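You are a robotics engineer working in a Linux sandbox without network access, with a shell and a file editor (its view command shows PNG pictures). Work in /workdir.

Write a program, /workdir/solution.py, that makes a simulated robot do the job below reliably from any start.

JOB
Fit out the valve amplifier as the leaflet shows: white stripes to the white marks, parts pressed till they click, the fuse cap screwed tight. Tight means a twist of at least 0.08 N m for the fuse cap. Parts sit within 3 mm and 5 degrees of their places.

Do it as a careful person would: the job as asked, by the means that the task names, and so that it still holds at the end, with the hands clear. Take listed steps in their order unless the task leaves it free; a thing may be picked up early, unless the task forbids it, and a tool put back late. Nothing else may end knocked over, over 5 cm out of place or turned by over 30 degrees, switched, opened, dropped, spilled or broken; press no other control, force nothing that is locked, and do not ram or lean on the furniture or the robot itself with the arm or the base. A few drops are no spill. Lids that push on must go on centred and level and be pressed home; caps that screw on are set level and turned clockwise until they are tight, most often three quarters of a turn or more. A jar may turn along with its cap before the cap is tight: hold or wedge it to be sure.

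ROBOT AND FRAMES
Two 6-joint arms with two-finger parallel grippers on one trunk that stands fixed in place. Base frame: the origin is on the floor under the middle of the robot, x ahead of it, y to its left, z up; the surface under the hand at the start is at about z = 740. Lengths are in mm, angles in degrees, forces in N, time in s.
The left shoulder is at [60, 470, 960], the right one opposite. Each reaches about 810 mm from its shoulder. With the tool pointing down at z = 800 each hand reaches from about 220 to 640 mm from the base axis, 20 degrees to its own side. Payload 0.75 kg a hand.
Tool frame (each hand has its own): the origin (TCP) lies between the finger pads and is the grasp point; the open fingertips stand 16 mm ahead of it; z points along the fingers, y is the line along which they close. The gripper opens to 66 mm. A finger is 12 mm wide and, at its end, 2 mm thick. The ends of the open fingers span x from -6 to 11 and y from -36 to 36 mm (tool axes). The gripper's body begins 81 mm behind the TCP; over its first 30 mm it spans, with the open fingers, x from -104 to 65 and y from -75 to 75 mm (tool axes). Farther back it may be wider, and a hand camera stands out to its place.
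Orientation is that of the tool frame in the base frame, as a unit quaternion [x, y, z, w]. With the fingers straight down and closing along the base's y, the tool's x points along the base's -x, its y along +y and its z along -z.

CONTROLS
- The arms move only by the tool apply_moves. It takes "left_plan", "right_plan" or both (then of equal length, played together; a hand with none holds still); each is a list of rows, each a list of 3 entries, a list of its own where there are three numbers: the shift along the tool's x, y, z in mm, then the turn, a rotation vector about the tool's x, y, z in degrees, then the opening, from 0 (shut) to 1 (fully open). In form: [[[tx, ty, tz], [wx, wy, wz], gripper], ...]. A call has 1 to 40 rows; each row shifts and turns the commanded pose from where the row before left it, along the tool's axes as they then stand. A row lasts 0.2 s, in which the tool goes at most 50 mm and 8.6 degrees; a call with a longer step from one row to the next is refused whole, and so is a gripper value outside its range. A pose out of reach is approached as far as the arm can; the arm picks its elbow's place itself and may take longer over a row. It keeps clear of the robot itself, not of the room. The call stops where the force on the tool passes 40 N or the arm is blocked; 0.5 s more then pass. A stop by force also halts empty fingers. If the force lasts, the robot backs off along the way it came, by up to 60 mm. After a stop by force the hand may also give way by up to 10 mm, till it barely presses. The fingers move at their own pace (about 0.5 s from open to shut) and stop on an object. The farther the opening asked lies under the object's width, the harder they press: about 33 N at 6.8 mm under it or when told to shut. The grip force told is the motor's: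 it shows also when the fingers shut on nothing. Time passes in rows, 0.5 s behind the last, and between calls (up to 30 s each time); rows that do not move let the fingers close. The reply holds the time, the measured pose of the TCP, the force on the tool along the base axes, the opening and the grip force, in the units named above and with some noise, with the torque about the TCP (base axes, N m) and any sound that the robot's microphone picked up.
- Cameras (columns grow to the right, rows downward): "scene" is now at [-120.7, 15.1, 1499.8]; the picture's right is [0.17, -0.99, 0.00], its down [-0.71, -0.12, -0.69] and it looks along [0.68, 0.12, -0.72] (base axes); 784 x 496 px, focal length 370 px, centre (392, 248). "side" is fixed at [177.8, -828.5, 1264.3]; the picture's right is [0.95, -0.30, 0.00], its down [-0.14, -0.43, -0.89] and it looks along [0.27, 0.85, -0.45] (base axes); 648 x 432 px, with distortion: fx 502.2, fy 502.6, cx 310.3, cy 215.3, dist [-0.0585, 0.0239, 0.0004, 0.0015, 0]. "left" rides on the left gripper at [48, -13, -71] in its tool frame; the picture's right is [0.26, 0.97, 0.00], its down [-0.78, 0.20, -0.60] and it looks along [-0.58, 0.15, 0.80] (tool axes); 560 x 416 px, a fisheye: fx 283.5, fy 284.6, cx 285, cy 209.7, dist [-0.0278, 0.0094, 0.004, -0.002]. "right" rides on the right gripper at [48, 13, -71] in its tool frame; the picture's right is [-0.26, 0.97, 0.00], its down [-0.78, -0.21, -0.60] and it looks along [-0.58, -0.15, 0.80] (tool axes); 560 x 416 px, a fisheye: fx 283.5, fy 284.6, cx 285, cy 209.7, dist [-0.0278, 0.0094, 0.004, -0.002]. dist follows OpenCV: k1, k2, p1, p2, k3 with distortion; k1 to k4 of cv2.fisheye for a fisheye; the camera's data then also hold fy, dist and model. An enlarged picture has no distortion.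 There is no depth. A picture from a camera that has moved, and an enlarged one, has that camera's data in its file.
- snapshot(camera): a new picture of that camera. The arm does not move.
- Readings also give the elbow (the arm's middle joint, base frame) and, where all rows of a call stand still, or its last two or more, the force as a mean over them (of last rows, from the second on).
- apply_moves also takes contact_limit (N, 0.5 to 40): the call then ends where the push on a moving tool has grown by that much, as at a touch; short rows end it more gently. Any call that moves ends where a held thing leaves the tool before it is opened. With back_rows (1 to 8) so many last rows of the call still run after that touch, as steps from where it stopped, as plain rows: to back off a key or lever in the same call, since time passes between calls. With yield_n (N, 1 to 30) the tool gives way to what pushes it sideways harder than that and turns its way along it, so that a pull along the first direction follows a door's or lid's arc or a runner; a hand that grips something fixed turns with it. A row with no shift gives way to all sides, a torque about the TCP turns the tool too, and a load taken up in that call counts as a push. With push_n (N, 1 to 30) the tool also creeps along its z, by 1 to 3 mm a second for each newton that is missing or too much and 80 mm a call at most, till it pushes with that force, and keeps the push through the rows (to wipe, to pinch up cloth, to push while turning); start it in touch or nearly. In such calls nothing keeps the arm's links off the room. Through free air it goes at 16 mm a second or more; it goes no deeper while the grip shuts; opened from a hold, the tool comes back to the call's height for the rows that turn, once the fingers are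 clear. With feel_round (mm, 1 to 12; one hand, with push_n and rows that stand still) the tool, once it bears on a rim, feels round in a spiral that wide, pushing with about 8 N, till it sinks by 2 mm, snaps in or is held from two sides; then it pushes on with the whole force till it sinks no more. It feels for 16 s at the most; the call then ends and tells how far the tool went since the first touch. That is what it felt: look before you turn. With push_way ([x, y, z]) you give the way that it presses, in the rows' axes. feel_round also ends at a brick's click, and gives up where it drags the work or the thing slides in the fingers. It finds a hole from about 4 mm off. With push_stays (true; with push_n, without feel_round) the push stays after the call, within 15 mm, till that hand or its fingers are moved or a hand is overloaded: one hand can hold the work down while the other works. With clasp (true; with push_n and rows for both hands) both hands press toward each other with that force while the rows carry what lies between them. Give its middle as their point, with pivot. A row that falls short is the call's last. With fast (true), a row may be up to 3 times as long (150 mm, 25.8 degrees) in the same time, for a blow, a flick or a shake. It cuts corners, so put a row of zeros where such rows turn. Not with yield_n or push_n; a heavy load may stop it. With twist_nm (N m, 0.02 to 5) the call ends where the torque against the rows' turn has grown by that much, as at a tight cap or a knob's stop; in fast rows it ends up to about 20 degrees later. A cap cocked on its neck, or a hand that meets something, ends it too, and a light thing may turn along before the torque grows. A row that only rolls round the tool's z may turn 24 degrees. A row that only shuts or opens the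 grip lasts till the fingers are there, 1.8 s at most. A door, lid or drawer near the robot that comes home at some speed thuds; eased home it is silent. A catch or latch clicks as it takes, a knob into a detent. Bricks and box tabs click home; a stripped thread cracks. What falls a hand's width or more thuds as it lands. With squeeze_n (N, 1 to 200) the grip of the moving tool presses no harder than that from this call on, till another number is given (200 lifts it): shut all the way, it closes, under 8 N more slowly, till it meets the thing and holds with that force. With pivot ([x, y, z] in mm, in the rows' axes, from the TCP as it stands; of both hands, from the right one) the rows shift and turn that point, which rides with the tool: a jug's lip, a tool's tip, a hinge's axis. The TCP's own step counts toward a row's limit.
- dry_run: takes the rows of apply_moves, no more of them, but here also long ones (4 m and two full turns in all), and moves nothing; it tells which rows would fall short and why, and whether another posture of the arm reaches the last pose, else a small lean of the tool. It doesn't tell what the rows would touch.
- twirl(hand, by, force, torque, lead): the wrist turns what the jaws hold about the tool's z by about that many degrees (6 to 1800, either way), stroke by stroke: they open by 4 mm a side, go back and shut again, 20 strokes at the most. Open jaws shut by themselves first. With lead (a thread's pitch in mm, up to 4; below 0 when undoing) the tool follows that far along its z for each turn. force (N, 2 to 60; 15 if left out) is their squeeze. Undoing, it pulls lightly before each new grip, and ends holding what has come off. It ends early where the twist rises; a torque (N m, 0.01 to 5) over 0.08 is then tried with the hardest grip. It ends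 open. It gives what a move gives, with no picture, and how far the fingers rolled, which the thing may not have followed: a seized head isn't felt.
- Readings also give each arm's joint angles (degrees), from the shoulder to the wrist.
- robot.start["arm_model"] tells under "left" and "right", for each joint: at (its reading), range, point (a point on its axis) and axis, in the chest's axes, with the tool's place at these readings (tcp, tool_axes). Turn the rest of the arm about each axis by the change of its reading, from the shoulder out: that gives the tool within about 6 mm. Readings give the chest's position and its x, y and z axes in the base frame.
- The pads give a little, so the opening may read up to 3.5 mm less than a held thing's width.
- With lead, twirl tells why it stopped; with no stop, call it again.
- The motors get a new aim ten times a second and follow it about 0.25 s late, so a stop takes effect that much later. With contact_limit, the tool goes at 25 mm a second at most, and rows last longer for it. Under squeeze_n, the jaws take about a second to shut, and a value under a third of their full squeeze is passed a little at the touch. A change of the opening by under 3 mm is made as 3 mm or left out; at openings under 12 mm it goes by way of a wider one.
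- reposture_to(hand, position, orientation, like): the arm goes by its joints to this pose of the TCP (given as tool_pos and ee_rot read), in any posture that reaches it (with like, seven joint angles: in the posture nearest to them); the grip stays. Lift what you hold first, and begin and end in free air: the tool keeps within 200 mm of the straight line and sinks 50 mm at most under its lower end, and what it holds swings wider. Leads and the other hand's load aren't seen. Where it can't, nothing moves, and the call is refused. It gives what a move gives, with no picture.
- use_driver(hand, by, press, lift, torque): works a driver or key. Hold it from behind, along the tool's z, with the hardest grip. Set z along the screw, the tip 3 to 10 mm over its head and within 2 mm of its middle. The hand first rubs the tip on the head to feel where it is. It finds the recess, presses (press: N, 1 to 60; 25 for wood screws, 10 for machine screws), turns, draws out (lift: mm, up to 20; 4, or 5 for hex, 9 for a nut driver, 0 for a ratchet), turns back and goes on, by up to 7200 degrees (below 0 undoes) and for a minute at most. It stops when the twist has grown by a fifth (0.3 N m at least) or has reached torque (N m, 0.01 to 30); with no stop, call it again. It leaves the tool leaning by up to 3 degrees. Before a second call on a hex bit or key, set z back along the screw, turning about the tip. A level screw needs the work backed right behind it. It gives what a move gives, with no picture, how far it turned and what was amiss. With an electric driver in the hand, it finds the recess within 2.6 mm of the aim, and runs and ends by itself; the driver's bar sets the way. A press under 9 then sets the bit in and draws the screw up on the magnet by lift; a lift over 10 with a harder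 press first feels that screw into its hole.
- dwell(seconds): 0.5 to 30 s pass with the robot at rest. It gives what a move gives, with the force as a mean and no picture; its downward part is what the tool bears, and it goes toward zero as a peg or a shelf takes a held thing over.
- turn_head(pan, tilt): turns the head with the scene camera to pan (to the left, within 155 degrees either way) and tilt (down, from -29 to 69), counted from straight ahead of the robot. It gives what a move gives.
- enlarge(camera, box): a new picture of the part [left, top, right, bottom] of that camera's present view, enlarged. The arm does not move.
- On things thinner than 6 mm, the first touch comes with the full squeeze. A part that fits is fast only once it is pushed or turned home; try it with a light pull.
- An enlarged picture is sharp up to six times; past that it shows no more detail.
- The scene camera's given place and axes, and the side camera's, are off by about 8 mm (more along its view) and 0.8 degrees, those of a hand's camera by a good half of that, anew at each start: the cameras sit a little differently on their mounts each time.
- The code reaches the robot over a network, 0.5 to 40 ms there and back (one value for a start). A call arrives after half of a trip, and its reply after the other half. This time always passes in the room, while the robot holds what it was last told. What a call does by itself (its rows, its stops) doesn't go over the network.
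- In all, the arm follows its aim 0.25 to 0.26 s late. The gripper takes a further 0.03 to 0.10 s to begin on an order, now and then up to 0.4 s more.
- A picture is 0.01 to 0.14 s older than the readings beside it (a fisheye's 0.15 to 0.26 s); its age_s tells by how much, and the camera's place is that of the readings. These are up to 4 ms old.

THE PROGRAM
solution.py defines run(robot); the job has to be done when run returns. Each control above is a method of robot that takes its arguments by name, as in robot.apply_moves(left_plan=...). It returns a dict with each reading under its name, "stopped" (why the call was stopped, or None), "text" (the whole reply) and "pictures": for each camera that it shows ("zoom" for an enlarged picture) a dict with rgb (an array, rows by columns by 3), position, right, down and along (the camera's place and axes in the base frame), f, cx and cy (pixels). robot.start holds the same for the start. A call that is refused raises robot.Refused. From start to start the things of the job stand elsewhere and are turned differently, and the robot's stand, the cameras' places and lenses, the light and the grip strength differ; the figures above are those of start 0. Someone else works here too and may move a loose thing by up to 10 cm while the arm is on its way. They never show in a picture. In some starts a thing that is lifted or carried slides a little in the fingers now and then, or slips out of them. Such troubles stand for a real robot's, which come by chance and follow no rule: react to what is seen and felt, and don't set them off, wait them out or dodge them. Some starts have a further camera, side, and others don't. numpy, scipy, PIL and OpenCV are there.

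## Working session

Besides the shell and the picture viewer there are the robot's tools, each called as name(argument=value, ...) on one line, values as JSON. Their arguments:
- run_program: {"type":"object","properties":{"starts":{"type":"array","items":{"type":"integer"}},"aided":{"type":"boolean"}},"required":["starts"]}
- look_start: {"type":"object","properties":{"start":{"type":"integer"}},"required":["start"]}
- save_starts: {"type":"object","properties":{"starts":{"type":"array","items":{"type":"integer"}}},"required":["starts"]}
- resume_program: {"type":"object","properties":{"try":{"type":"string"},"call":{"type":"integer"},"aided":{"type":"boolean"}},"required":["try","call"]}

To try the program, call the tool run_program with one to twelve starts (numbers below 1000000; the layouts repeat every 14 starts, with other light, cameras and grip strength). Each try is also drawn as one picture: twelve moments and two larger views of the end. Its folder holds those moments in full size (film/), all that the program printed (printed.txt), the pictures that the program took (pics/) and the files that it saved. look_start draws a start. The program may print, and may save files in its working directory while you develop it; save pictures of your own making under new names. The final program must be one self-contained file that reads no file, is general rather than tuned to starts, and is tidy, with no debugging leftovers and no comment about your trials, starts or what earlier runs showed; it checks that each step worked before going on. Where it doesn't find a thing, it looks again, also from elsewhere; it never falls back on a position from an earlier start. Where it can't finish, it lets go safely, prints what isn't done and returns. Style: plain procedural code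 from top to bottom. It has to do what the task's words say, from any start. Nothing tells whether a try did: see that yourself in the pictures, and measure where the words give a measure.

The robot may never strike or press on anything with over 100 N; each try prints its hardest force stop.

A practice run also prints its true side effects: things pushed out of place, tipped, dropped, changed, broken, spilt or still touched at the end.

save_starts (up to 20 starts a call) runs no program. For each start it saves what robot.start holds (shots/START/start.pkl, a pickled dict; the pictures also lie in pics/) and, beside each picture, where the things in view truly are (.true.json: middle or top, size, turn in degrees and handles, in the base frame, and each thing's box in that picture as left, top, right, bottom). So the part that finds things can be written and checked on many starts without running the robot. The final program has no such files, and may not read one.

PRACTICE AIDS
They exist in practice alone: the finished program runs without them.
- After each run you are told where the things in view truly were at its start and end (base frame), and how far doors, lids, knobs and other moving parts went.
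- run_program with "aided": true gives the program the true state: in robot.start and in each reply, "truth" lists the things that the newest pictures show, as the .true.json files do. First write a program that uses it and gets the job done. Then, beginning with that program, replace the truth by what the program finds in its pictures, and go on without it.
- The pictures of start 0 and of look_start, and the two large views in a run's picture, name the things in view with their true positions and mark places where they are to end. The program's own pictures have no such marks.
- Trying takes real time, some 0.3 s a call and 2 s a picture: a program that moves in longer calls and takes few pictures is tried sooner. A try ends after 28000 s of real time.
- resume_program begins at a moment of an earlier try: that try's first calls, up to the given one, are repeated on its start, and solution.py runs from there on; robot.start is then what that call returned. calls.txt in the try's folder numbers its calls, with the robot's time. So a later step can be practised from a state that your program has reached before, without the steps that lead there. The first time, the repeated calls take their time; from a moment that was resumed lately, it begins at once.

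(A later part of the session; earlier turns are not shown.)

```bash
cd /workdir; ls; wc -l src/*.py dev/*.py; cat src/10_geo.py src/15_arm.py
```

```text
dev
pics
runs
shots
solution.py
src
start0
view
  185 src/10_geo.py
   76 src/15_arm.py
  221 src/20_fit.py
   60 src/30_models.py
  122 src/32_parts.py
   32 src/35_hand.py
  144 src/40_move.py
   89 src/45_look.py
  214 src/50_find.py
  119 src/55_room.py
  173 src/60_plan.py
    7 dev/all.py
   63 dev/dv.py
   27 dev/e1.py
   21 dev/e2.py
   24 dev/e3.py
   33 dev/e4.py
   18 dev/e5.py
   22 dev/e6.py
   23 dev/e7.py
   39 dev/kin.py
   35 dev/lib0.py
   13 dev/mont.py
   53 dev/mv0.py
   48 dev/mv1.py
   68 dev/x0.py
   46 dev/x1.py
 1975 total
"""Fit out the valve amplifier with two arms, as its leaflet shows."""
import itertools

import cv2
import numpy as np
from scipy.linalg import expm
from scipy.optimize import least_squares
from scipy.spatial import ConvexHull
from scipy.spatial.transform import Rotation

# ---------------------------------------------------------------------------------------------
# Poses (4 x 4 matrices; millimetres and degrees) and convex solids
# ---------------------------------------------------------------------------------------------
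X, Y, Z = np.eye(3)
norm, inv = np.linalg.norm, np.linalg.inv


class Record:
    """A bundle of named values."""

    def __init__(self, **values):
        vars(self).update(values)


def unit(v):
    v = np.asarray(v, float)
    return v / np.maximum(norm(v, axis=-1, keepdims=True), 1e-9)


def wrap(a):
    return (a + 180) % 360 - 180


def sin(a):
    return np.sin(np.radians(a))


def cos(a):
    return np.cos(np.radians(a))


def atan2(y, x):
    return np.degrees(np.arctan2(y, x))


def acos(value):
    return np.degrees(np.arccos(np.clip(value, -1, 1)))


def angle(a, b):
    return acos(unit(a) @ unit(b))


def shift(x=0., y=0., z=0.):
    return np.array([[1., 0, 0, x], [0, 1, 0, y], [0, 0, 1, z], [0, 0, 0, 1]])


def rx(a):
    c, s = cos(a), sin(a)
    return np.array([[1, 0, 0, 0], [0, c, -s, 0], [0, s, c, 0], [0, 0, 0, 1.]])


def ry(a):
    c, s = cos(a), sin(a)
    return np.array([[c, 0, s, 0], [0, 1, 0, 0], [-s, 0, c, 0], [0, 0, 0, 1.]])


def rz(a):
    c, s = cos(a), sin(a)
    return np.array([[c, -s, 0, 0], [s, c, 0, 0], [0, 0, 1, 0], [0, 0, 0, 1.]])


def frame(position, axes=np.eye(3)):
    T = np.eye(4)
    T[:3, :3], T[:3, 3] = axes, position
    return T


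def along(position, z, x_hint):
    """The pose with this z axis whose x axis is nearest to the hint."""
    y = unit(np.cross(z, x_hint))
    return frame(position, np.column_stack([np.cross(y, unit(z)), y, unit(z)]))


def carry(T, points):
    """The points moved by T, or by each of an array of poses."""
    if T.ndim > 2:
        return points @ np.swapaxes(T[..., :3, :3], -1, -2) + T[..., None, :3, 3]
    return np.asarray(points, float) @ T[:3, :3].T + T[:3, 3]


def turn_of(T):
    return np.degrees(Rotation.from_matrix(T[:3, :3]).as_rotvec())


def turned(rotation_vector, position=(0, 0, 0)):
    return frame(position, Rotation.from_rotvec(np.radians(rotation_vector)).as_matrix())


def heading(v):
    return atan2(v[1], v[0])


def between(A, B, share):
    T = A @ turned(turn_of(inv(A) @ B) * share)
    T[:3, 3] = A[:3, 3] + share * (B[:3, 3] - A[:3, 3])
    return T


def screw(twist):
    v, w = twist[:3], twist[3:]
    return expm(np.array([[0, -w[2], w[1], v[0]], [w[2], 0, -w[0], v[1]], [-w[1], w[0], 0, v[2]], [0, 0, 0, 0]]))


def freedom(T, slide, swing):
    """Twists (rows) that shift along and turn about the axes of T by so much each."""
    rows = [np.r_[T[:3, i] * s, 0, 0, 0] for i, s in enumerate(slide) if s]
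    spins = [T[:3, i] * np.radians(s) for i, s in enumerate(swing) if s]
    return np.array(rows + [np.r_[np.cross(T[:3, 3], w), w] for w in spins]).reshape(-1, 6)


def ring_points(radius, z, count=16, centre=(0, 0)):
    a = np.arange(count) * 360 / count
    return np.column_stack([centre[0] + radius * cos(a), centre[1] + radius * sin(a), np.full(count, float(z))])


def hull(points):
    """A convex solid: its corners and its faces' planes (rows n, d with n . x + d <= 0 inside)."""
    points = np.asarray(points, float)
    planes = np.unique(np.round(ConvexHull(points).equations, 5), axis=0)
    middle = (points.min(0) + points.max(0)) / 2
    return Record(points=points, planes=planes, middle=middle, reach=norm(points - middle, axis=1).max())


def block(xs, ys, zs):
    return hull(list(itertools.product(xs, ys, zs)))


def drum(radius, z0, z1, centre=(0, 0), top_radius=None):
    return hull(np.vstack([ring_points(radius, z0, 16, centre), ring_points(top_radius or radius, z1, 16, centre)]))


def placed(T, solids):
    back = inv(T)
    return [Record(points=carry(T, s.points), planes=s.planes @ back, middle=carry(T, s.middle), reach=s.reach)
            for s in solids]


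def depth_outside(solid, points):
    return (points @ solid.planes[:, :3].T + solid.planes[:, 3]).max(-1)


def gap(points, solids):
    """No more than the distance from the solids to the nearest of the points (of each set of them)."""
    return np.min([depth_outside(solid, points).min(-1) for solid in solids], 0)


def skin(solid, step):
    """Points all over a solid's surface, about a step apart."""
    low, high = solid.points.min(0), solid.points.max(0)
    grid = np.array(list(itertools.product(*[np.linspace(a, b, int((b - a) / step) + 2) for a, b in zip(low, high)])))
    depth = depth_outside(solid, grid)
    return np.vstack([solid.points, grid[(depth < 0.1) & (depth > -0.6 * step)]])


def hidden(points, eye, solids, grow=-0.4):
    """Which of the points the solids (grown by so much) hide from the eye."""
    covered = np.zeros(len(points), bool)
    if not len(points):
        return covered
    middle = points.mean(0)
    extent, way = norm(points - middle, axis=1).max(), eye - middle
    for solid in solids:
        nearest = middle + way * np.clip((solid.middle - middle) @ way / (way @ way), 0, 1)
        if norm(solid.middle - nearest) > solid.reach + extent + 1:
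            continue
        at_point = points @ solid.planes[:, :3].T + solid.planes[:, 3] - grow
        at_eye = solid.planes[:, :3] @ eye + solid.planes[:, 3] - grow
        slope = at_eye - at_point
        cross = -at_point / np.where(np.abs(slope) < 1e-9, 1e-9, slope)
        enter = np.where(slope < 0, cross, 0).max(1)
        leave = np.where(slope >= 0, cross, 1).min(1)
        covered |= np.maximum(enter, 0) < np.minimum(leave, 1)
    return covered


# ---------------------------------------------------------------------------------------------
# The arms: waist, shoulder, elbow, forearm roll, wrist pitch, wrist roll
# ---------------------------------------------------------------------------------------------
HANDS = ("left", "right")
OTHER = {"left": "right", "right": "left"}
SIDE = {"left": -1, "right": 1}
SHOULDER = {"left": np.array([60., 470, 960]), "right": np.array([60., -470, 960])}
UPPER_ARM, ELBOW_OFFSET, FOREARM, WRIST = 305.85, 11.23, 300., 199.7
LOWEST = np.array([-175., -104, 2, -175, 6, -175])
HIGHEST = np.array([175., 70, 178, 175, 126, 175])
STIFFNESS = np.array([0.75, 4.6, 4.0, 0.17, 0.65, 0.18])     # N m a degree
OPENING = 66.
DOWN = ry(180)


def links(hand, q):
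    """The frames of the six joints (each turns about its z, y, y, x, y, x) and of the tool."""
    s = SIDE[hand]
    waist = shift(*SHOULDER[hand]) @ rz(s * q[0])
    upper = waist @ ry(q[1] + ELBOW_OFFSET)
    fore = upper @ shift(z=UPPER_ARM) @ ry(q[2] - ELBOW_OFFSET - 90)
    rolled = fore @ shift(FOREARM) @ rx(s * q[3])
    pitched = rolled @ ry(q[4])
    last = pitched @ rx(s * q[5])
    return [waist, upper, fore, rolled, pitched, last, last @ shift(WRIST) @ ry(90)]


def forward(hand, q):
    return links(hand, q)[-1]


def posture(hand, T, slack=4.):
    """The joint angles that reach T (or each of an array of poses); NaN where they would come
    within the slack (millimetres, degrees) of the arm's limits."""
    wrist = T[..., :3, 3] - WRIST * T[..., :3, 2] - SHOULDER[hand]
    far, waist = norm(wrist, axis=-1), atan2(wrist[..., 1], wrist[..., 0])
    bend = acos((far ** 2 - UPPER_ARM ** 2 - FOREARM ** 2) / (2 * UPPER_ARM * FOREARM))
    rise = 90 - acos(wrist[..., 2] / far) + atan2(FOREARM * sin(bend), UPPER_ARM + FOREARM * cos(bend))
    ahead = np.stack([cos(waist) * cos(bend - rise), sin(waist) * cos(bend - rise), -sin(bend - rise)], -1)
    left = np.stack([-sin(waist), cos(waist), 0 * waist], -1)
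    M = np.stack([ahead, left, np.cross(ahead, left)], -2) @ T[..., :3, :3]
    q = np.stack([SIDE[hand] * waist, 90 - rise - ELBOW_OFFSET, bend + ELBOW_OFFSET,
                  SIDE[hand] * atan2(M[..., 1, 2], -M[..., 2, 2]), acos(M[..., 0, 2]),
                  SIDE[hand] * atan2(M[..., 0, 1], -M[..., 0, 0])], -1)
    good = (far < UPPER_ARM + FOREARM - slack) & ((q > LOWEST + slack) & (q < HIGHEST - slack)).all(-1)
    return np.where(good[..., None], q, np.nan)


def strain(q):
    """How awkward a posture is: 0 when easy, infinite when out of reach."""
    beyond = (np.maximum(q - [90, 60, 150, 100, 108, 150], 0) / [30, 10, 10, 40, 10, 15]
              + np.maximum([-90, -70, 46, -100, 30, -150] - q, 0) / [30, 10, 16, 40, 12, 15])
    return np.nan_to_num((beyond ** 2).sum(-1), nan=np.inf)


def jacobian(hand, q, point=(0, 0, 0)):
    """Rows, one a joint: how a point of the tool moves (metres a radian) and how the tool turns."""
    frames = links(hand, q)
    axes = np.array([F[:3, i] for F, i in zip(frames, (2, 1, 1, 0, 1, 0))])
    axes[[0, 3, 5]] *= SIDE[hand]
    levers = carry(frames[-1], point) - np.array([F[:3, 3] for F in frames[:6]])
    return np.hstack([np.cross(axes, levers) / 1000, axes])


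def shoulder_load(hand, q):
    """The torque (N m) of the arm's weight about the shoulder."""
    frames = links(hand, q)
    return sum(weight * carry(inv(frames[0]), frames[i][:3, 3])[0] for i, weight in ((2, 7.9), (4, 7.5), (6, 3))) / 1000


def lead(hand, q, way):
    """How far the motors' aims have to be ahead for the joints to move in these ways (+1, -1)."""
    load = shoulder_load(hand, q)
    sag = jacobian(hand, q, (-17, 0, -100))[:, 2] * [0, 0, 1.25, 5, 2, 16] - [0, 0.16 * load, 0, 0, 0, 0]
    return sag + way * np.array([0.13, 0.17 + 0.085 * load, 0.35, 0.16, 0.17, 0.13])
```

```bash
cd /workdir; cat src/20_fit.py src/30_models.py src/32_parts.py
```

```text
# ---------------------------------------------------------------------------------------------
# Fitting outline models to pictures
# An outline is an array of rows: point (3), tangent (3), a vector towards the brighter side (3;
# zero where either side may be brighter) and a weight.
# ---------------------------------------------------------------------------------------------
def view_of(picture, camera):
    """A picture without distortion, made ready for fitting; camera is its pose."""
    rgb = cv2.GaussianBlur(np.asarray(picture["rgb"], np.float32), (0, 0), 0.9)
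    light = np.log(rgb + 20)
    slopes = [cv2.Sobel(light, cv2.CV_32F, dx, 1 - dx, scale=1 / 8) for dx in (1, 0)]
    grain = np.percentile(np.abs(slopes[0]), 40)
    return Record(raw=picture["rgb"], rgb=rgb, slopes=slopes, camera=camera, f=picture["f"], size=np.array(rgb.shape[1::-1]),
                  centre=np.array([picture["cx"], picture["cy"]]) - 0.5, faint=0.012 + 4 * grain,
                  maps={}, covers=[], free=None)


def project(view, points):
    q = carry(inv(view.camera), points)
    return view.f * q[..., :2] / np.maximum(q[..., 2:], 1) + view.centre


def sight(view, pixel):
    pixel = np.asarray(pixel, float)
    flat = (pixel - view.centre) / view.f
    return unit(np.concatenate([flat, np.ones(flat.shape[:-1] + (1,))], -1)) @ view.camera[:3, :3].T


def on_level(view, pixel, z):
    ray = sight(view, pixel)
    return view.camera[:3, 3] + ray * ((z - view.camera[2, 3]) / ray[..., 2:])


def inside(view, pixels, border=3):
    return ((pixels >= border) & (pixels < view.size - border)).all(-1)


def sample(image, pixels):
    pixels = np.asarray(pixels, np.float32)
    grid = pixels.reshape(len(pixels), -1, 2)
    values = cv2.remap(image, grid, None, cv2.INTER_LINEAR, borderMode=cv2.BORDER_REPLICATE)
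    return values.reshape(pixels.shape[:-1] + image.shape[2:])


def line_edge(a, b, bright=(0, 0, 0), weight=1., step=3.):
    a, b = np.asarray(a, float), np.asarray(b, float)
    count = max(1, round(norm(b - a) / step))
    rows = np.tile(np.r_[a, unit(b - a), bright, weight], (count, 1))
    rows[:, :3] += np.outer((np.arange(count) + 0.5) / count, b - a)
    return rows


def round_edge(centre, radius, outside=0, upward=0, weight=1., step=3.):
    """A level circle; outside and upward (1, 0 or -1) tell which side of it is brighter."""
    count = max(8, round(2 * np.pi * radius / step))
    out = ring_points(1, 0, count)
    return np.column_stack([centre + radius * out, np.cross(Z, out), outside * out + upward * Z,
                            np.full(count, weight)])


def flank_edges(eye, centre, low, high, outside=0, weight=1., step=3.):
    """The two outlines of an upright cone's flank between low and high, each (radius, z)."""
    (r0, z0), (r1, z1) = low, high
    to_eye = eye - [centre[0], centre[1], z0]
    share = (r0 + to_eye[2] * (r1 - r0) / (z1 - z0)) / max(norm(to_eye[:2]), 1e-6)
    if abs(share) >= 0.98:
        return np.zeros((0, 10))
    rows = []
    for side in (-1, 1):
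        a = heading(to_eye) + side * np.degrees(np.arccos(share))
        out = np.array([cos(a), sin(a), 0])
        rows.append(line_edge(np.r_[centre[:2], z0] + r0 * out, np.r_[centre[:2], z1] + r1 * out,
                              outside * out, weight, step))
    return np.vstack(rows)


def trace(view, outline, T, twists):
    """The outline's visible points in the picture, with their normals and how the twists move them."""
    eye = view.camera[:3, 3]
    rows = outline(carry(inv(T), eye))
    points = carry(T, rows[:, :3])
    pixels = project(view, points)
    seen = inside(view, pixels) & ((points - eye) @ view.camera[:3, 2] > 15)
    seen[seen] = ~hidden(points[seen], eye, view.covers, 0.8)
    if view.free is not None and len(rows):
        seen &= sample(view.free, pixels) > 0.5
    rows, points, pixels = rows[seen], points[seen], pixels[seen]
    tangent = project(view, points + 0.1 * rows[:, 3:6] @ T[:3, :3].T) - pixels
    normal = unit(tangent) @ [[0, 1], [-1, 0]]
    side = ((project(view, points + 0.1 * rows[:, 6:9] @ T[:3, :3].T) - pixels) * normal).sum(1)
    signed = np.abs(side) > 1e-3
    normal[signed & (side < 0)] *= -1
    moved = points + 0.01 * (twists[:, None, :3] + np.cross(twists[:, None, 3:], points))
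    flow = (project(view, moved) - pixels) / 0.01
    squeezed = norm(tangent, axis=1) * norm(points - eye, axis=1) / (0.1 * view.f)
    return Record(pixels=pixels, normal=normal, signed=signed, flow=flow, rows=rows,
                  weight=rows[:, 9] * np.clip(squeezed, 0.1, 1))


def edge_strength(view, across, lengthwise, signed):
    """0 to 1: how clearly the colour steps across an edge, given the slopes across and along it."""
    step = np.where(signed, 1.4 * across @ np.float32([0.25, 0.55, 0.2]), norm(across, axis=-1) / 1.6)
    step = np.maximum(step - 0.6 * norm(lengthwise, axis=-1), 0)
    return step, step ** 2 / (step ** 2 + view.faint ** 2)


def edge_maps(view, cell):
    """Edge strength in cells of so many pixels, for 12 signed and 6 unsigned directions."""
    if cell not in view.maps:
        if "fine" not in view.maps:
            gx, gy = view.slopes
            luminance = np.float32([0.25, 0.55, 0.2]) * 1.4
            view.maps["fine"] = fine = [None] * 18
            for k in range(6):
                c, s = np.float32(cos(30 * k)), np.float32(sin(30 * k))
                across, lengthwise = gx * c + gy * s, gy * c - gx * s
                spoil = 0.45 * np.sqrt(cv2.transform(lengthwise ** 2, np.ones((1, 3))))
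                step = cv2.transform(across, luminance[None])
                colour = np.sqrt(cv2.transform(across ** 2, np.ones((1, 3)))) / 1.6
                for index, value in ((k, step), (k + 6, -step), (k + 12, colour)):
                    value = np.maximum(value - spoil, 0) ** 2
                    fine[index] = value / (value + np.float32(view.faint ** 2))
        maps = []
        for fine in view.maps["fine"]:
            near = cv2.dilate(cv2.blur(fine, (2, 2)), np.ones((cell + 1, cell + 1), np.uint8))
            near = cv2.blur(near, (cell + 1, cell + 1))[cell // 2::cell, cell // 2::cell]
            maps.append(np.pad(near - 0.6 * cv2.blur(near, (9, 9)), 1))
        view.maps[cell] = np.array(maps)
    return view.maps[cell]


def edge_layers(traced):
    direction = np.round(atan2(traced.normal[:, 1], traced.normal[:, 0]) / 30).astype(int)
    return np.where(traced.signed, direction % 12, 12 + direction % 6)


def rough_scores(view, traced, offsets, cell):
    """How well the traced outline lies on edges for each row of offsets (amounts of its twists)."""
    maps = edge_maps(view, cell)
    pixels = traced.pixels + np.tensordot(offsets, traced.flow, 1)
    cells = np.clip((pixels / cell + 1).astype(int), 0, np.array(maps.shape[:0:-1]) - 1)
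    return maps[edge_layers(traced), cells[..., 1], cells[..., 0]] @ traced.weight


def rough_guesses(views, outline, T, twists, count):
    """The likeliest poses on a grid over the twists' range, as amounts of the twists."""
    traces = [trace(view, outline, T, twists) for view in views]
    flow = np.concatenate([t.flow.reshape(len(twists), -1) for t in traces], 1)
    if flow.shape[1] < 20:
        return [np.zeros(len(twists))]
    modes, spans, _ = np.linalg.svd(flow / np.sqrt(flow.shape[1] / 2), full_matrices=False)
    for cell in (3, 4, 6, 8, 12, 16, 24):
        steps = np.floor(2.6 * spans / cell + 0.3).astype(int)
        if np.prod(2. * steps + 1) < 20000:
            break
    grid = np.array(list(itertools.product(*[np.arange(-n, n + 1) for n in steps])))
    offsets = grid * cell / np.maximum(spans, 1e-6) @ modes.T
    near = norm(offsets, axis=1) < 3.2
    grid, offsets = grid[near], offsets[near]
    total = sum(t.weight.sum() for t in traces)
    score = sum(rough_scores(v, t, offsets, cell) for v, t in zip(views, traces)) / total
    score -= 0.004 * (offsets ** 2).sum(1)
    guesses = []
    for _ in range(count):
        best = score.argmax()
        if score[best] > -9:
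            guesses.append((offsets[best], cell))
        score[np.abs(grid - grid[best]).max(1) <= 1] = -10
    return guesses


def edge_candidates(view, traced, reach):
    """For each point, the offsets along its normal of the four clearest edges, and their strengths."""
    n = traced.normal[:, None, None]
    t = n @ [[0, 1], [-1, 0]]
    offsets = np.arange(-reach - 1, reach + 2.)
    pixels = traced.pixels[:, None, None] + offsets[:, None, None] * n + np.array([-1.5, 0, 1.5])[:, None] * t
    gx, gy = (sample(slope, pixels).mean(2) for slope in view.slopes)
    step, strength = edge_strength(view, gx * n[..., 0] + gy * n[..., 1], gx * t[..., 0] + gy * t[..., 1],
                                   traced.signed[:, None])
    left, middle, right = step[:, :-2], step[:, 1:-1], step[:, 2:]
    peak = np.where((middle > left) & (middle >= right), strength[:, 1:-1], 0)
    exact = offsets[1:-1] + np.clip(0.5 * (right - left) / np.maximum(2 * middle - left - right, 1e-9), -0.5, 0.5)
    order = np.argsort(-peak * (1 - 0.3 * np.abs(exact) / reach), axis=1)[:, :4]
    return np.take_along_axis(exact, order, 1), np.take_along_axis(peak, order, 1)


def settle(views, outline, T0, twists, amounts, blur, sharp):
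    """Pull the outline onto the nearest edges, ever more narrowly."""
    found = Record(pose=screw(amounts @ twists) @ T0, score=0., support=0., amounts=amounts,
                   spread=np.eye(len(twists)))
    for width in [w for w in (8, 5, 3, 2) if sharp < w <= blur] + [sharp, sharp]:
        traces = [(v, trace(v, outline, found.pose, twists)) for v in views]
        traces = [(v, t) for v, t in traces if len(t.weight)]
        if sum(len(t.weight) for _, t in traces) < 8:
            return found
        candidates = [edge_candidates(v, t, int(2.5 * width + 2)) for v, t in traces]
        offset, strength = (np.vstack([c[i] for c in candidates]) for i in (0, 1))
        slope = np.vstack([np.einsum("kni,ni->nk", t.flow, t.normal) for _, t in traces])
        weight = np.concatenate([t.weight for _, t in traces])
        change = np.zeros(len(twists))
        for _ in range(4):
            belief = strength * np.exp(-0.5 * ((offset - (slope @ change)[:, None]) / width) ** 2)
            share = belief / (belief.sum(1, keepdims=True) + 0.15) * weight[:, None] / (3 * width ** 2)
            information = (slope.T * share.sum(1)) @ slope + np.eye(len(twists))
            change = np.linalg.solve(information, slope.T @ (share * offset).sum(1) - found.amounts)
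        amounts = found.amounts + change
        support = belief.max(1) @ weight
        found = Record(pose=screw(amounts @ twists) @ T0, score=support / weight.sum(), support=support,
                       amounts=amounts, spread=np.linalg.inv(information))
    return found


def fit(views, outline, T, twists, tries=3, sharp=1.2):
    """The pose near T, within the twists' range, at which the outline best matches the pictures."""
    starts = [(np.zeros(len(twists)), 3)]
    if tries:
        starts += [g for g in rough_guesses(views, outline, T, twists, tries) if isinstance(g, tuple)]
    results = [settle(views, outline, T, twists, amounts, max(cell, 3), sharp) for amounts, cell in starts]
    return max(results, key=lambda r: r.support * (1 - 0.006 * r.amounts @ r.amounts))


# ---------------------------------------------------------------------------------------------
# The chassis. Its frame: the middle of the red deck, x to the right and y to the back as the
# leaflet shows it, z up.
# ---------------------------------------------------------------------------------------------
TABLE, MAT, LYING, DECK = 740., 748., 760., 788.
LARGE_PINS = np.array([(0, -6.5), (8, 0), (-8, 0), (0, 9.5)])
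SMALL_PINS = 0.7 * LARGE_PINS
SOCKETS = [(-105, -18, 14, 12.7, SMALL_PINS), (105, -18, 14, 12.7, SMALL_PINS), (-40, -12, 17, 17, LARGE_PINS),
           (40, -12, 17, 17, LARGE_PINS), (-30, 60, 17, 17, LARGE_PINS)]     # x, y, radius, height, holes
CLAMPS = [(25, 62), (73, 62)]
SHAFTS = [(-75, -70), (0, -70), (75, -70)]
FUSE_HOLDER = (118, 62)
TRANSFORMER = (-105, 52)
LETTERS = [(-46.9, [-87.35, -5.6, 0.15, 4.5, 7.05, 12.45, 15.1, 58.2, 62.55, 69.75, 76.25, 83.5, 89.5],
            [(-87, -84), (-72, -70), (-66, -64), (-12, -9), (15, 19), (56, 66), (70, 79), (89, 94)],
            [(-87, -84), (-72, -70), (-66, -64), (-12, -9), (-6, -2), (15, 19), (70, 79), (83, 94)]),
           (41.7, [106.75, 112.5, 116.85, 125.8], [(106, 111), (125, 130)], [(113, 116), (125, 130)])]
CHASSIS_SOLIDS = ([block((-140, 140), (-98, 98), (-48, 0)), block((-130, -80), (22, 82), (0, 40)),
                   block((-123, -87), (30, 74), (40, 51)), drum(9, 0, 20, FUSE_HOLDER)]
                  + [block((s * 140, s * 152), (-100, 100), (-48, 4)) for s in (-1, 1)]
                  + [drum(r, 0, h, (x, y)) for x, y, r, h, _ in SOCKETS]
                  + [drum(3.2, 0, 16, c) for c in SHAFTS] + [drum(19, 0, 12, c) for c in CLAMPS])


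def deck_edges():
    rows = []
    for x, y, radius, height, holes in SOCKETS:
        rows.append(round_edge((x, y, height), radius, -1))
        rows += [round_edge((x + a, y + b, height), 1.6 + radius / 20, 1, weight=0.6) for a, b in holes[:3]]
    marks = [(x, y - 22, 1.3) for x, y, *_ in SOCKETS] + [(x, y - 22, 0.85) for x, y in SHAFTS]
    for x, y, half in marks:
        for s in (-1, 1):
            rows.append(line_edge((x + s * half, y - 3, 0), (x + s * half, y + 3, 0), -s * X, 1.5, 1.5))
            rows.append(line_edge((x - 0.4, y + s * 3.6, 0), (x + 0.4, y + s * 3.6, 0), -s * Y, 1.5, 0.4))
    for y, stems, tops, bottoms in LETTERS:
        rows += [line_edge((x + s * 0.72, y - 1.5, 0), (x + s * 0.72, y + 2.5, 0), -s * X, 0.5, 2)
                 for x in stems for s in (-1, 1)]
        rows += [line_edge((a, y + s * 3.35, 0), (b, y + s * 3.35, 0), -s * Y, 1, 2)
                 for s, spans in ((1, tops), (-1, bottoms)) for a, b in spans]
    rows += [round_edge((x, y, 12), radius, weight=0.6) for x, y in CLAMPS for radius in (16.1, 18.9)]
    rows += [round_edge((x, y, 16), 2.2, weight=0.5) for x, y in SHAFTS]
    for s in (-1, 1):
        rows.append(line_edge((-138, s * 97.8, -0.2), (138, s * 97.8, -0.2), weight=0.5, step=5))
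        rows.append(line_edge((s * 139.9, -95, 0), (s * 139.9, 95, 0), -s * X, 0.4, 5))
        rows.append(line_edge((-105 + s * 25.1, 24, 0), (-105 + s * 25.1, 80, 0), s * X, 0.7))
        rows.append(line_edge((-128, 52 + s * 30.1, 0), (-82, 52 + s * 30.1, 0), s * Y, 0.7))
    return np.vstack(rows)


DECK_EDGES = deck_edges()


def chassis_outline(eye):
    rows = [DECK_EDGES, round_edge((*FUSE_HOLDER, 20), 8.9, weight=0.6, step=2),
            round_edge((*FUSE_HOLDER, 0), 9.05, 1, step=2), flank_edges(eye, FUSE_HOLDER, (9, 1), (9, 19), 1, step=2)]
    rows += [flank_edges(eye, (x, y), (r, 3), (r, h), -1, 0.6) for x, y, r, h, _ in SOCKETS[2:]]
    rows = np.vstack(rows)
    return rows[~hidden(rows[:, :3], eye, CHASSIS_SOLIDS[:-2])]



# ---------------------------------------------------------------------------------------------
# The parts. A part's frame: the middle of its foot, z up its axis, its white stripe towards -y.
# ---------------------------------------------------------------------------------------------
def end_edge(eye, radius, z, upward, outside, rim=1., crease=0., step=2.5):
    """The edge of a drum's upper (1) or lower (-1) end: where it is the outline, and where a crease."""
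    rows = round_edge((0, 0, z), radius, step=step)
    near = (rows[:, :2] * (eye - rows[:, :3])[:, :2]).sum(1) > 0
    face_seen = (eye[2] - z) * upward > 0
    outline = near != face_seen
    rows[outline, 6:9] = outside * (Z * upward + (unit(rows[outline, :3] * [1, 1, 0]) if face_seen else 0))
    rows[:, 9] = np.where(outline, rim, crease * face_seen)
    return rows[rows[:, 9] > 0]


def drum_edges(eye, radius, z0, z1, outside=0, weight=1., creases=(0, 0), bevel=0.):
    return [flank_edges(eye, (0, 0), (radius, z0 + 1), (radius, z1 - 1), outside, weight, 2.5),
            end_edge(eye, radius - bevel, z0, -1, outside, weight, creases[0]),
            end_edge(eye, radius - bevel, z1, 1, outside, weight, creases[1])]


def band_edges(eye, radius, z0, z1, step=2.5):
    rows = np.vstack([round_edge((0, 0, z), radius, 0, upward, 1.5, step) for z, upward in ((z0, 1), (z1, -1))])
    return rows[(unit(rows[:, :2]) * unit(eye - rows[:, :3])[:, :2]).sum(1) > 0.25]


def valve_outline(kind, eye):
    (radius, _), (_, neck), *glass = kind.profile
    rows = drum_edges(eye, radius, 0, neck, int(kind.colour == "dark"), 1.5, bevel=0.4)
    rows += [flank_edges(eye, (0, 0), a, b, 0, 0.8, 2.5) for a, b in zip(glass, glass[1:])]
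    rows.append(end_edge(eye, *glass[-1], 1, 0, 0.5))
    rows += [round_edge((0, 0, z), kind.mica[0], weight=0.3, step=2.5) for z in kind.mica[1:]]
    return rows


def capacitor_outline(kind, eye):
    return drum_edges(eye, kind.radius, 0, kind.height, bevel=0.8) + [band_edges(eye, kind.radius, 8, 11)]


def screen_outline(kind, eye):
    return drum_edges(eye, kind.radius, 0, kind.height, creases=(1, 1))


def knob_outline(kind, eye):
    return [*drum_edges(eye, kind.radius - 0.3, 0, kind.height, int(kind.colour == "dark")),
            end_edge(eye, kind.radius - 0.8, kind.height, 1, 0, 0, 0.7)]


def fuse_outline(kind, eye):
    return [flank_edges(eye, (0, 0), (2.8, 8), (2.8, 24.5), -1, 1, 1.5),
            flank_edges(eye, (0, 0), (3, 25), (3, 32), 0, 1, 1.5), band_edges(eye, 3, 7, 25, 1),
            end_edge(eye, 3, 32, 1, 0, 1, 1, 1), end_edge(eye, 3, 0, -1, 0, 1, 1, 1)]


def cover_outline(kind, eye):
    half, middle, rows = np.array([29, 35, kind.height / 2]), Z * kind.height / 2, []
    for axis, a, b in ((0, 1, 2), (1, 2, 0), (2, 0, 1)):
        for sa, sb in itertools.product((-1, 1), repeat=2):
            u, v, w = np.eye(3)[a] * sa, np.eye(3)[b] * sb, np.eye(3)[axis]
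            corner = middle + half * (u + v)
            faces = [n for n in (u, v) if (eye - corner) @ n > 0]
            if faces:
                outward = faces[0] * (half @ np.abs(faces[0])) - half * (u + v)
                rows.append(line_edge(corner - w * (half - 2), corner + w * (half - 2),
                                      -outward * (len(faces) == 1), 1 if len(faces) == 1 else 0.4))
    return rows


def part_kind(name, profile, colour, edges, paint, pins=0, mica=None):
    """profile: the radius at rising heights; paint: rows of colour, height from, height to, half width."""
    radius, height = max(r for r, _ in profile), profile[-1][1]
    kind = Record(name=name, profile=profile, colour=colour, paint=paint, pins=pins, mica=mica,
                  radius=radius, height=height)
    kind.outline = lambda eye: np.vstack(edges(kind, eye))
    kind.solids = [hull(np.vstack([ring_points(r, z, 12) for r, z in profile]))]
    kind.solids += [drum(0.72 * profile[0][0], -pins, 0)] if pins else []
    return kind


def drum_kind(name, radius, height, colour, edges, more_paint=()):
    return part_kind(name, [(radius, 0), (radius, height)], colour, edges,
                     [(colour, 3, height - 3, 0.7 * radius), *more_paint])


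LARGE = part_kind("large valve", [(15, 0), (15, 22), (13.4, 23), (21, 62), (19.7, 72.5), (13.3, 84), (12.6, 93),
                                  (8, 98.5), (4, 100)], "dark", valve_outline,
                  [("dark", 3, 19, 10), ("glass", 38, 72, 4)], 14, (11, 33.3, 78.3))
BROWN = part_kind("brown-based valve", [(15, 0), (15, 22), (14.4, 23), (14.4, 69), (11.6, 76), (6, 79.5)], "rust",
                  valve_outline, [("rust", 3, 19, 10), ("glass", 37, 61, 4)], 14, (11, 34, 62.8))
SMALL = part_kind("small valve", [(10.4, 0), (10.4, 16), (10.2, 17), (10.2, 47.5), (8.7, 53), (4, 56)], "dark",
                  valve_outline, [("dark", 2, 14, 7), ("glass", 29, 42, 3)], 10, (7.8, 27.5, 44))
CAPACITOR = drum_kind("capacitor", 15, 60, "blue", capacitor_outline)
SCREEN = drum_kind("screen", 18, 76, "grey", screen_outline, [("shaded", 12, 64, 9)])
GREY_KNOB = drum_kind("grey knob", 12.5, 18, "grey", knob_outline, [("mark", 18, 18, 1)])
BLACK_KNOB = drum_kind("black knob", 17, 18, "dark", knob_outline, [("mark", 18, 18, 1)])
CAP = drum_kind("fuse cap", 13, 25, "yellow", knob_outline)
FUSE = part_kind("fuse", [(3, 0), (3, 32)], "grey", fuse_outline, [("grey", 13, 23, 1)])
COVER = drum_kind("transformer cover", 29, 56, "dark", cover_outline)
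COVER.solids = [block((-29, 29), (-35, 35), (0, 56))]
for _kind in (LARGE, BROWN, SMALL, CAPACITOR, SCREEN, GREY_KNOB, BLACK_KNOB, CAP, FUSE, COVER):
    _kind.points = np.vstack([skin(solid, 12) for solid in _kind.solids])
LONG = [LARGE, BROWN, SMALL, SCREEN, CAPACITOR]
SEARCH_ORDER = [COVER, CAPACITOR, CAP, BLACK_KNOB, BROWN, LARGE, SCREEN, SMALL, GREY_KNOB, FUSE]

STANDS = [(90.5, y, 18.2, 12.6, 16) for y in (-80, 0, 80)] + [(-4.2, y, 13.2, 8.7, 12) for y in (-70, 70)]
FUSE_STAND = [(-4.2, 85, 8.2, 4.4, 10)]     # x, y, outer and inner radius, height
RIM = 4
TRAY_SOLIDS = [block((-160, 160), (-140, 140), (-8, 0))] + [
    solid for s in (-1, 1) for solid in (block((s * 154, s * 160), (-140, 140), (0, RIM)),
                                         block((-160, 160), (s * 134, s * 140), (0, RIM)))]


def tray_edges(stands):
    """In the frame of the middle of a tray's mat, with x along its longer sides."""
    rows = [round_edge((x, y, height), radius, outside, weight=2) for x, y, outer, inner, height in stands
            for radius, outside in ((outer, -1), (inner, 1))]
    for s, (inset, brighter) in itertools.product((-1, 1), ((0, -1), (6, 1))):
        x, y = s * (160 - inset), s * (140 - inset)
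        rows += [line_edge((x, -130, RIM), (x, 130, RIM), s * brighter * X, step=8),
                 line_edge((-150, y, RIM), (150, y, RIM), s * brighter * Y, step=8)]
    return np.vstack(rows)
```

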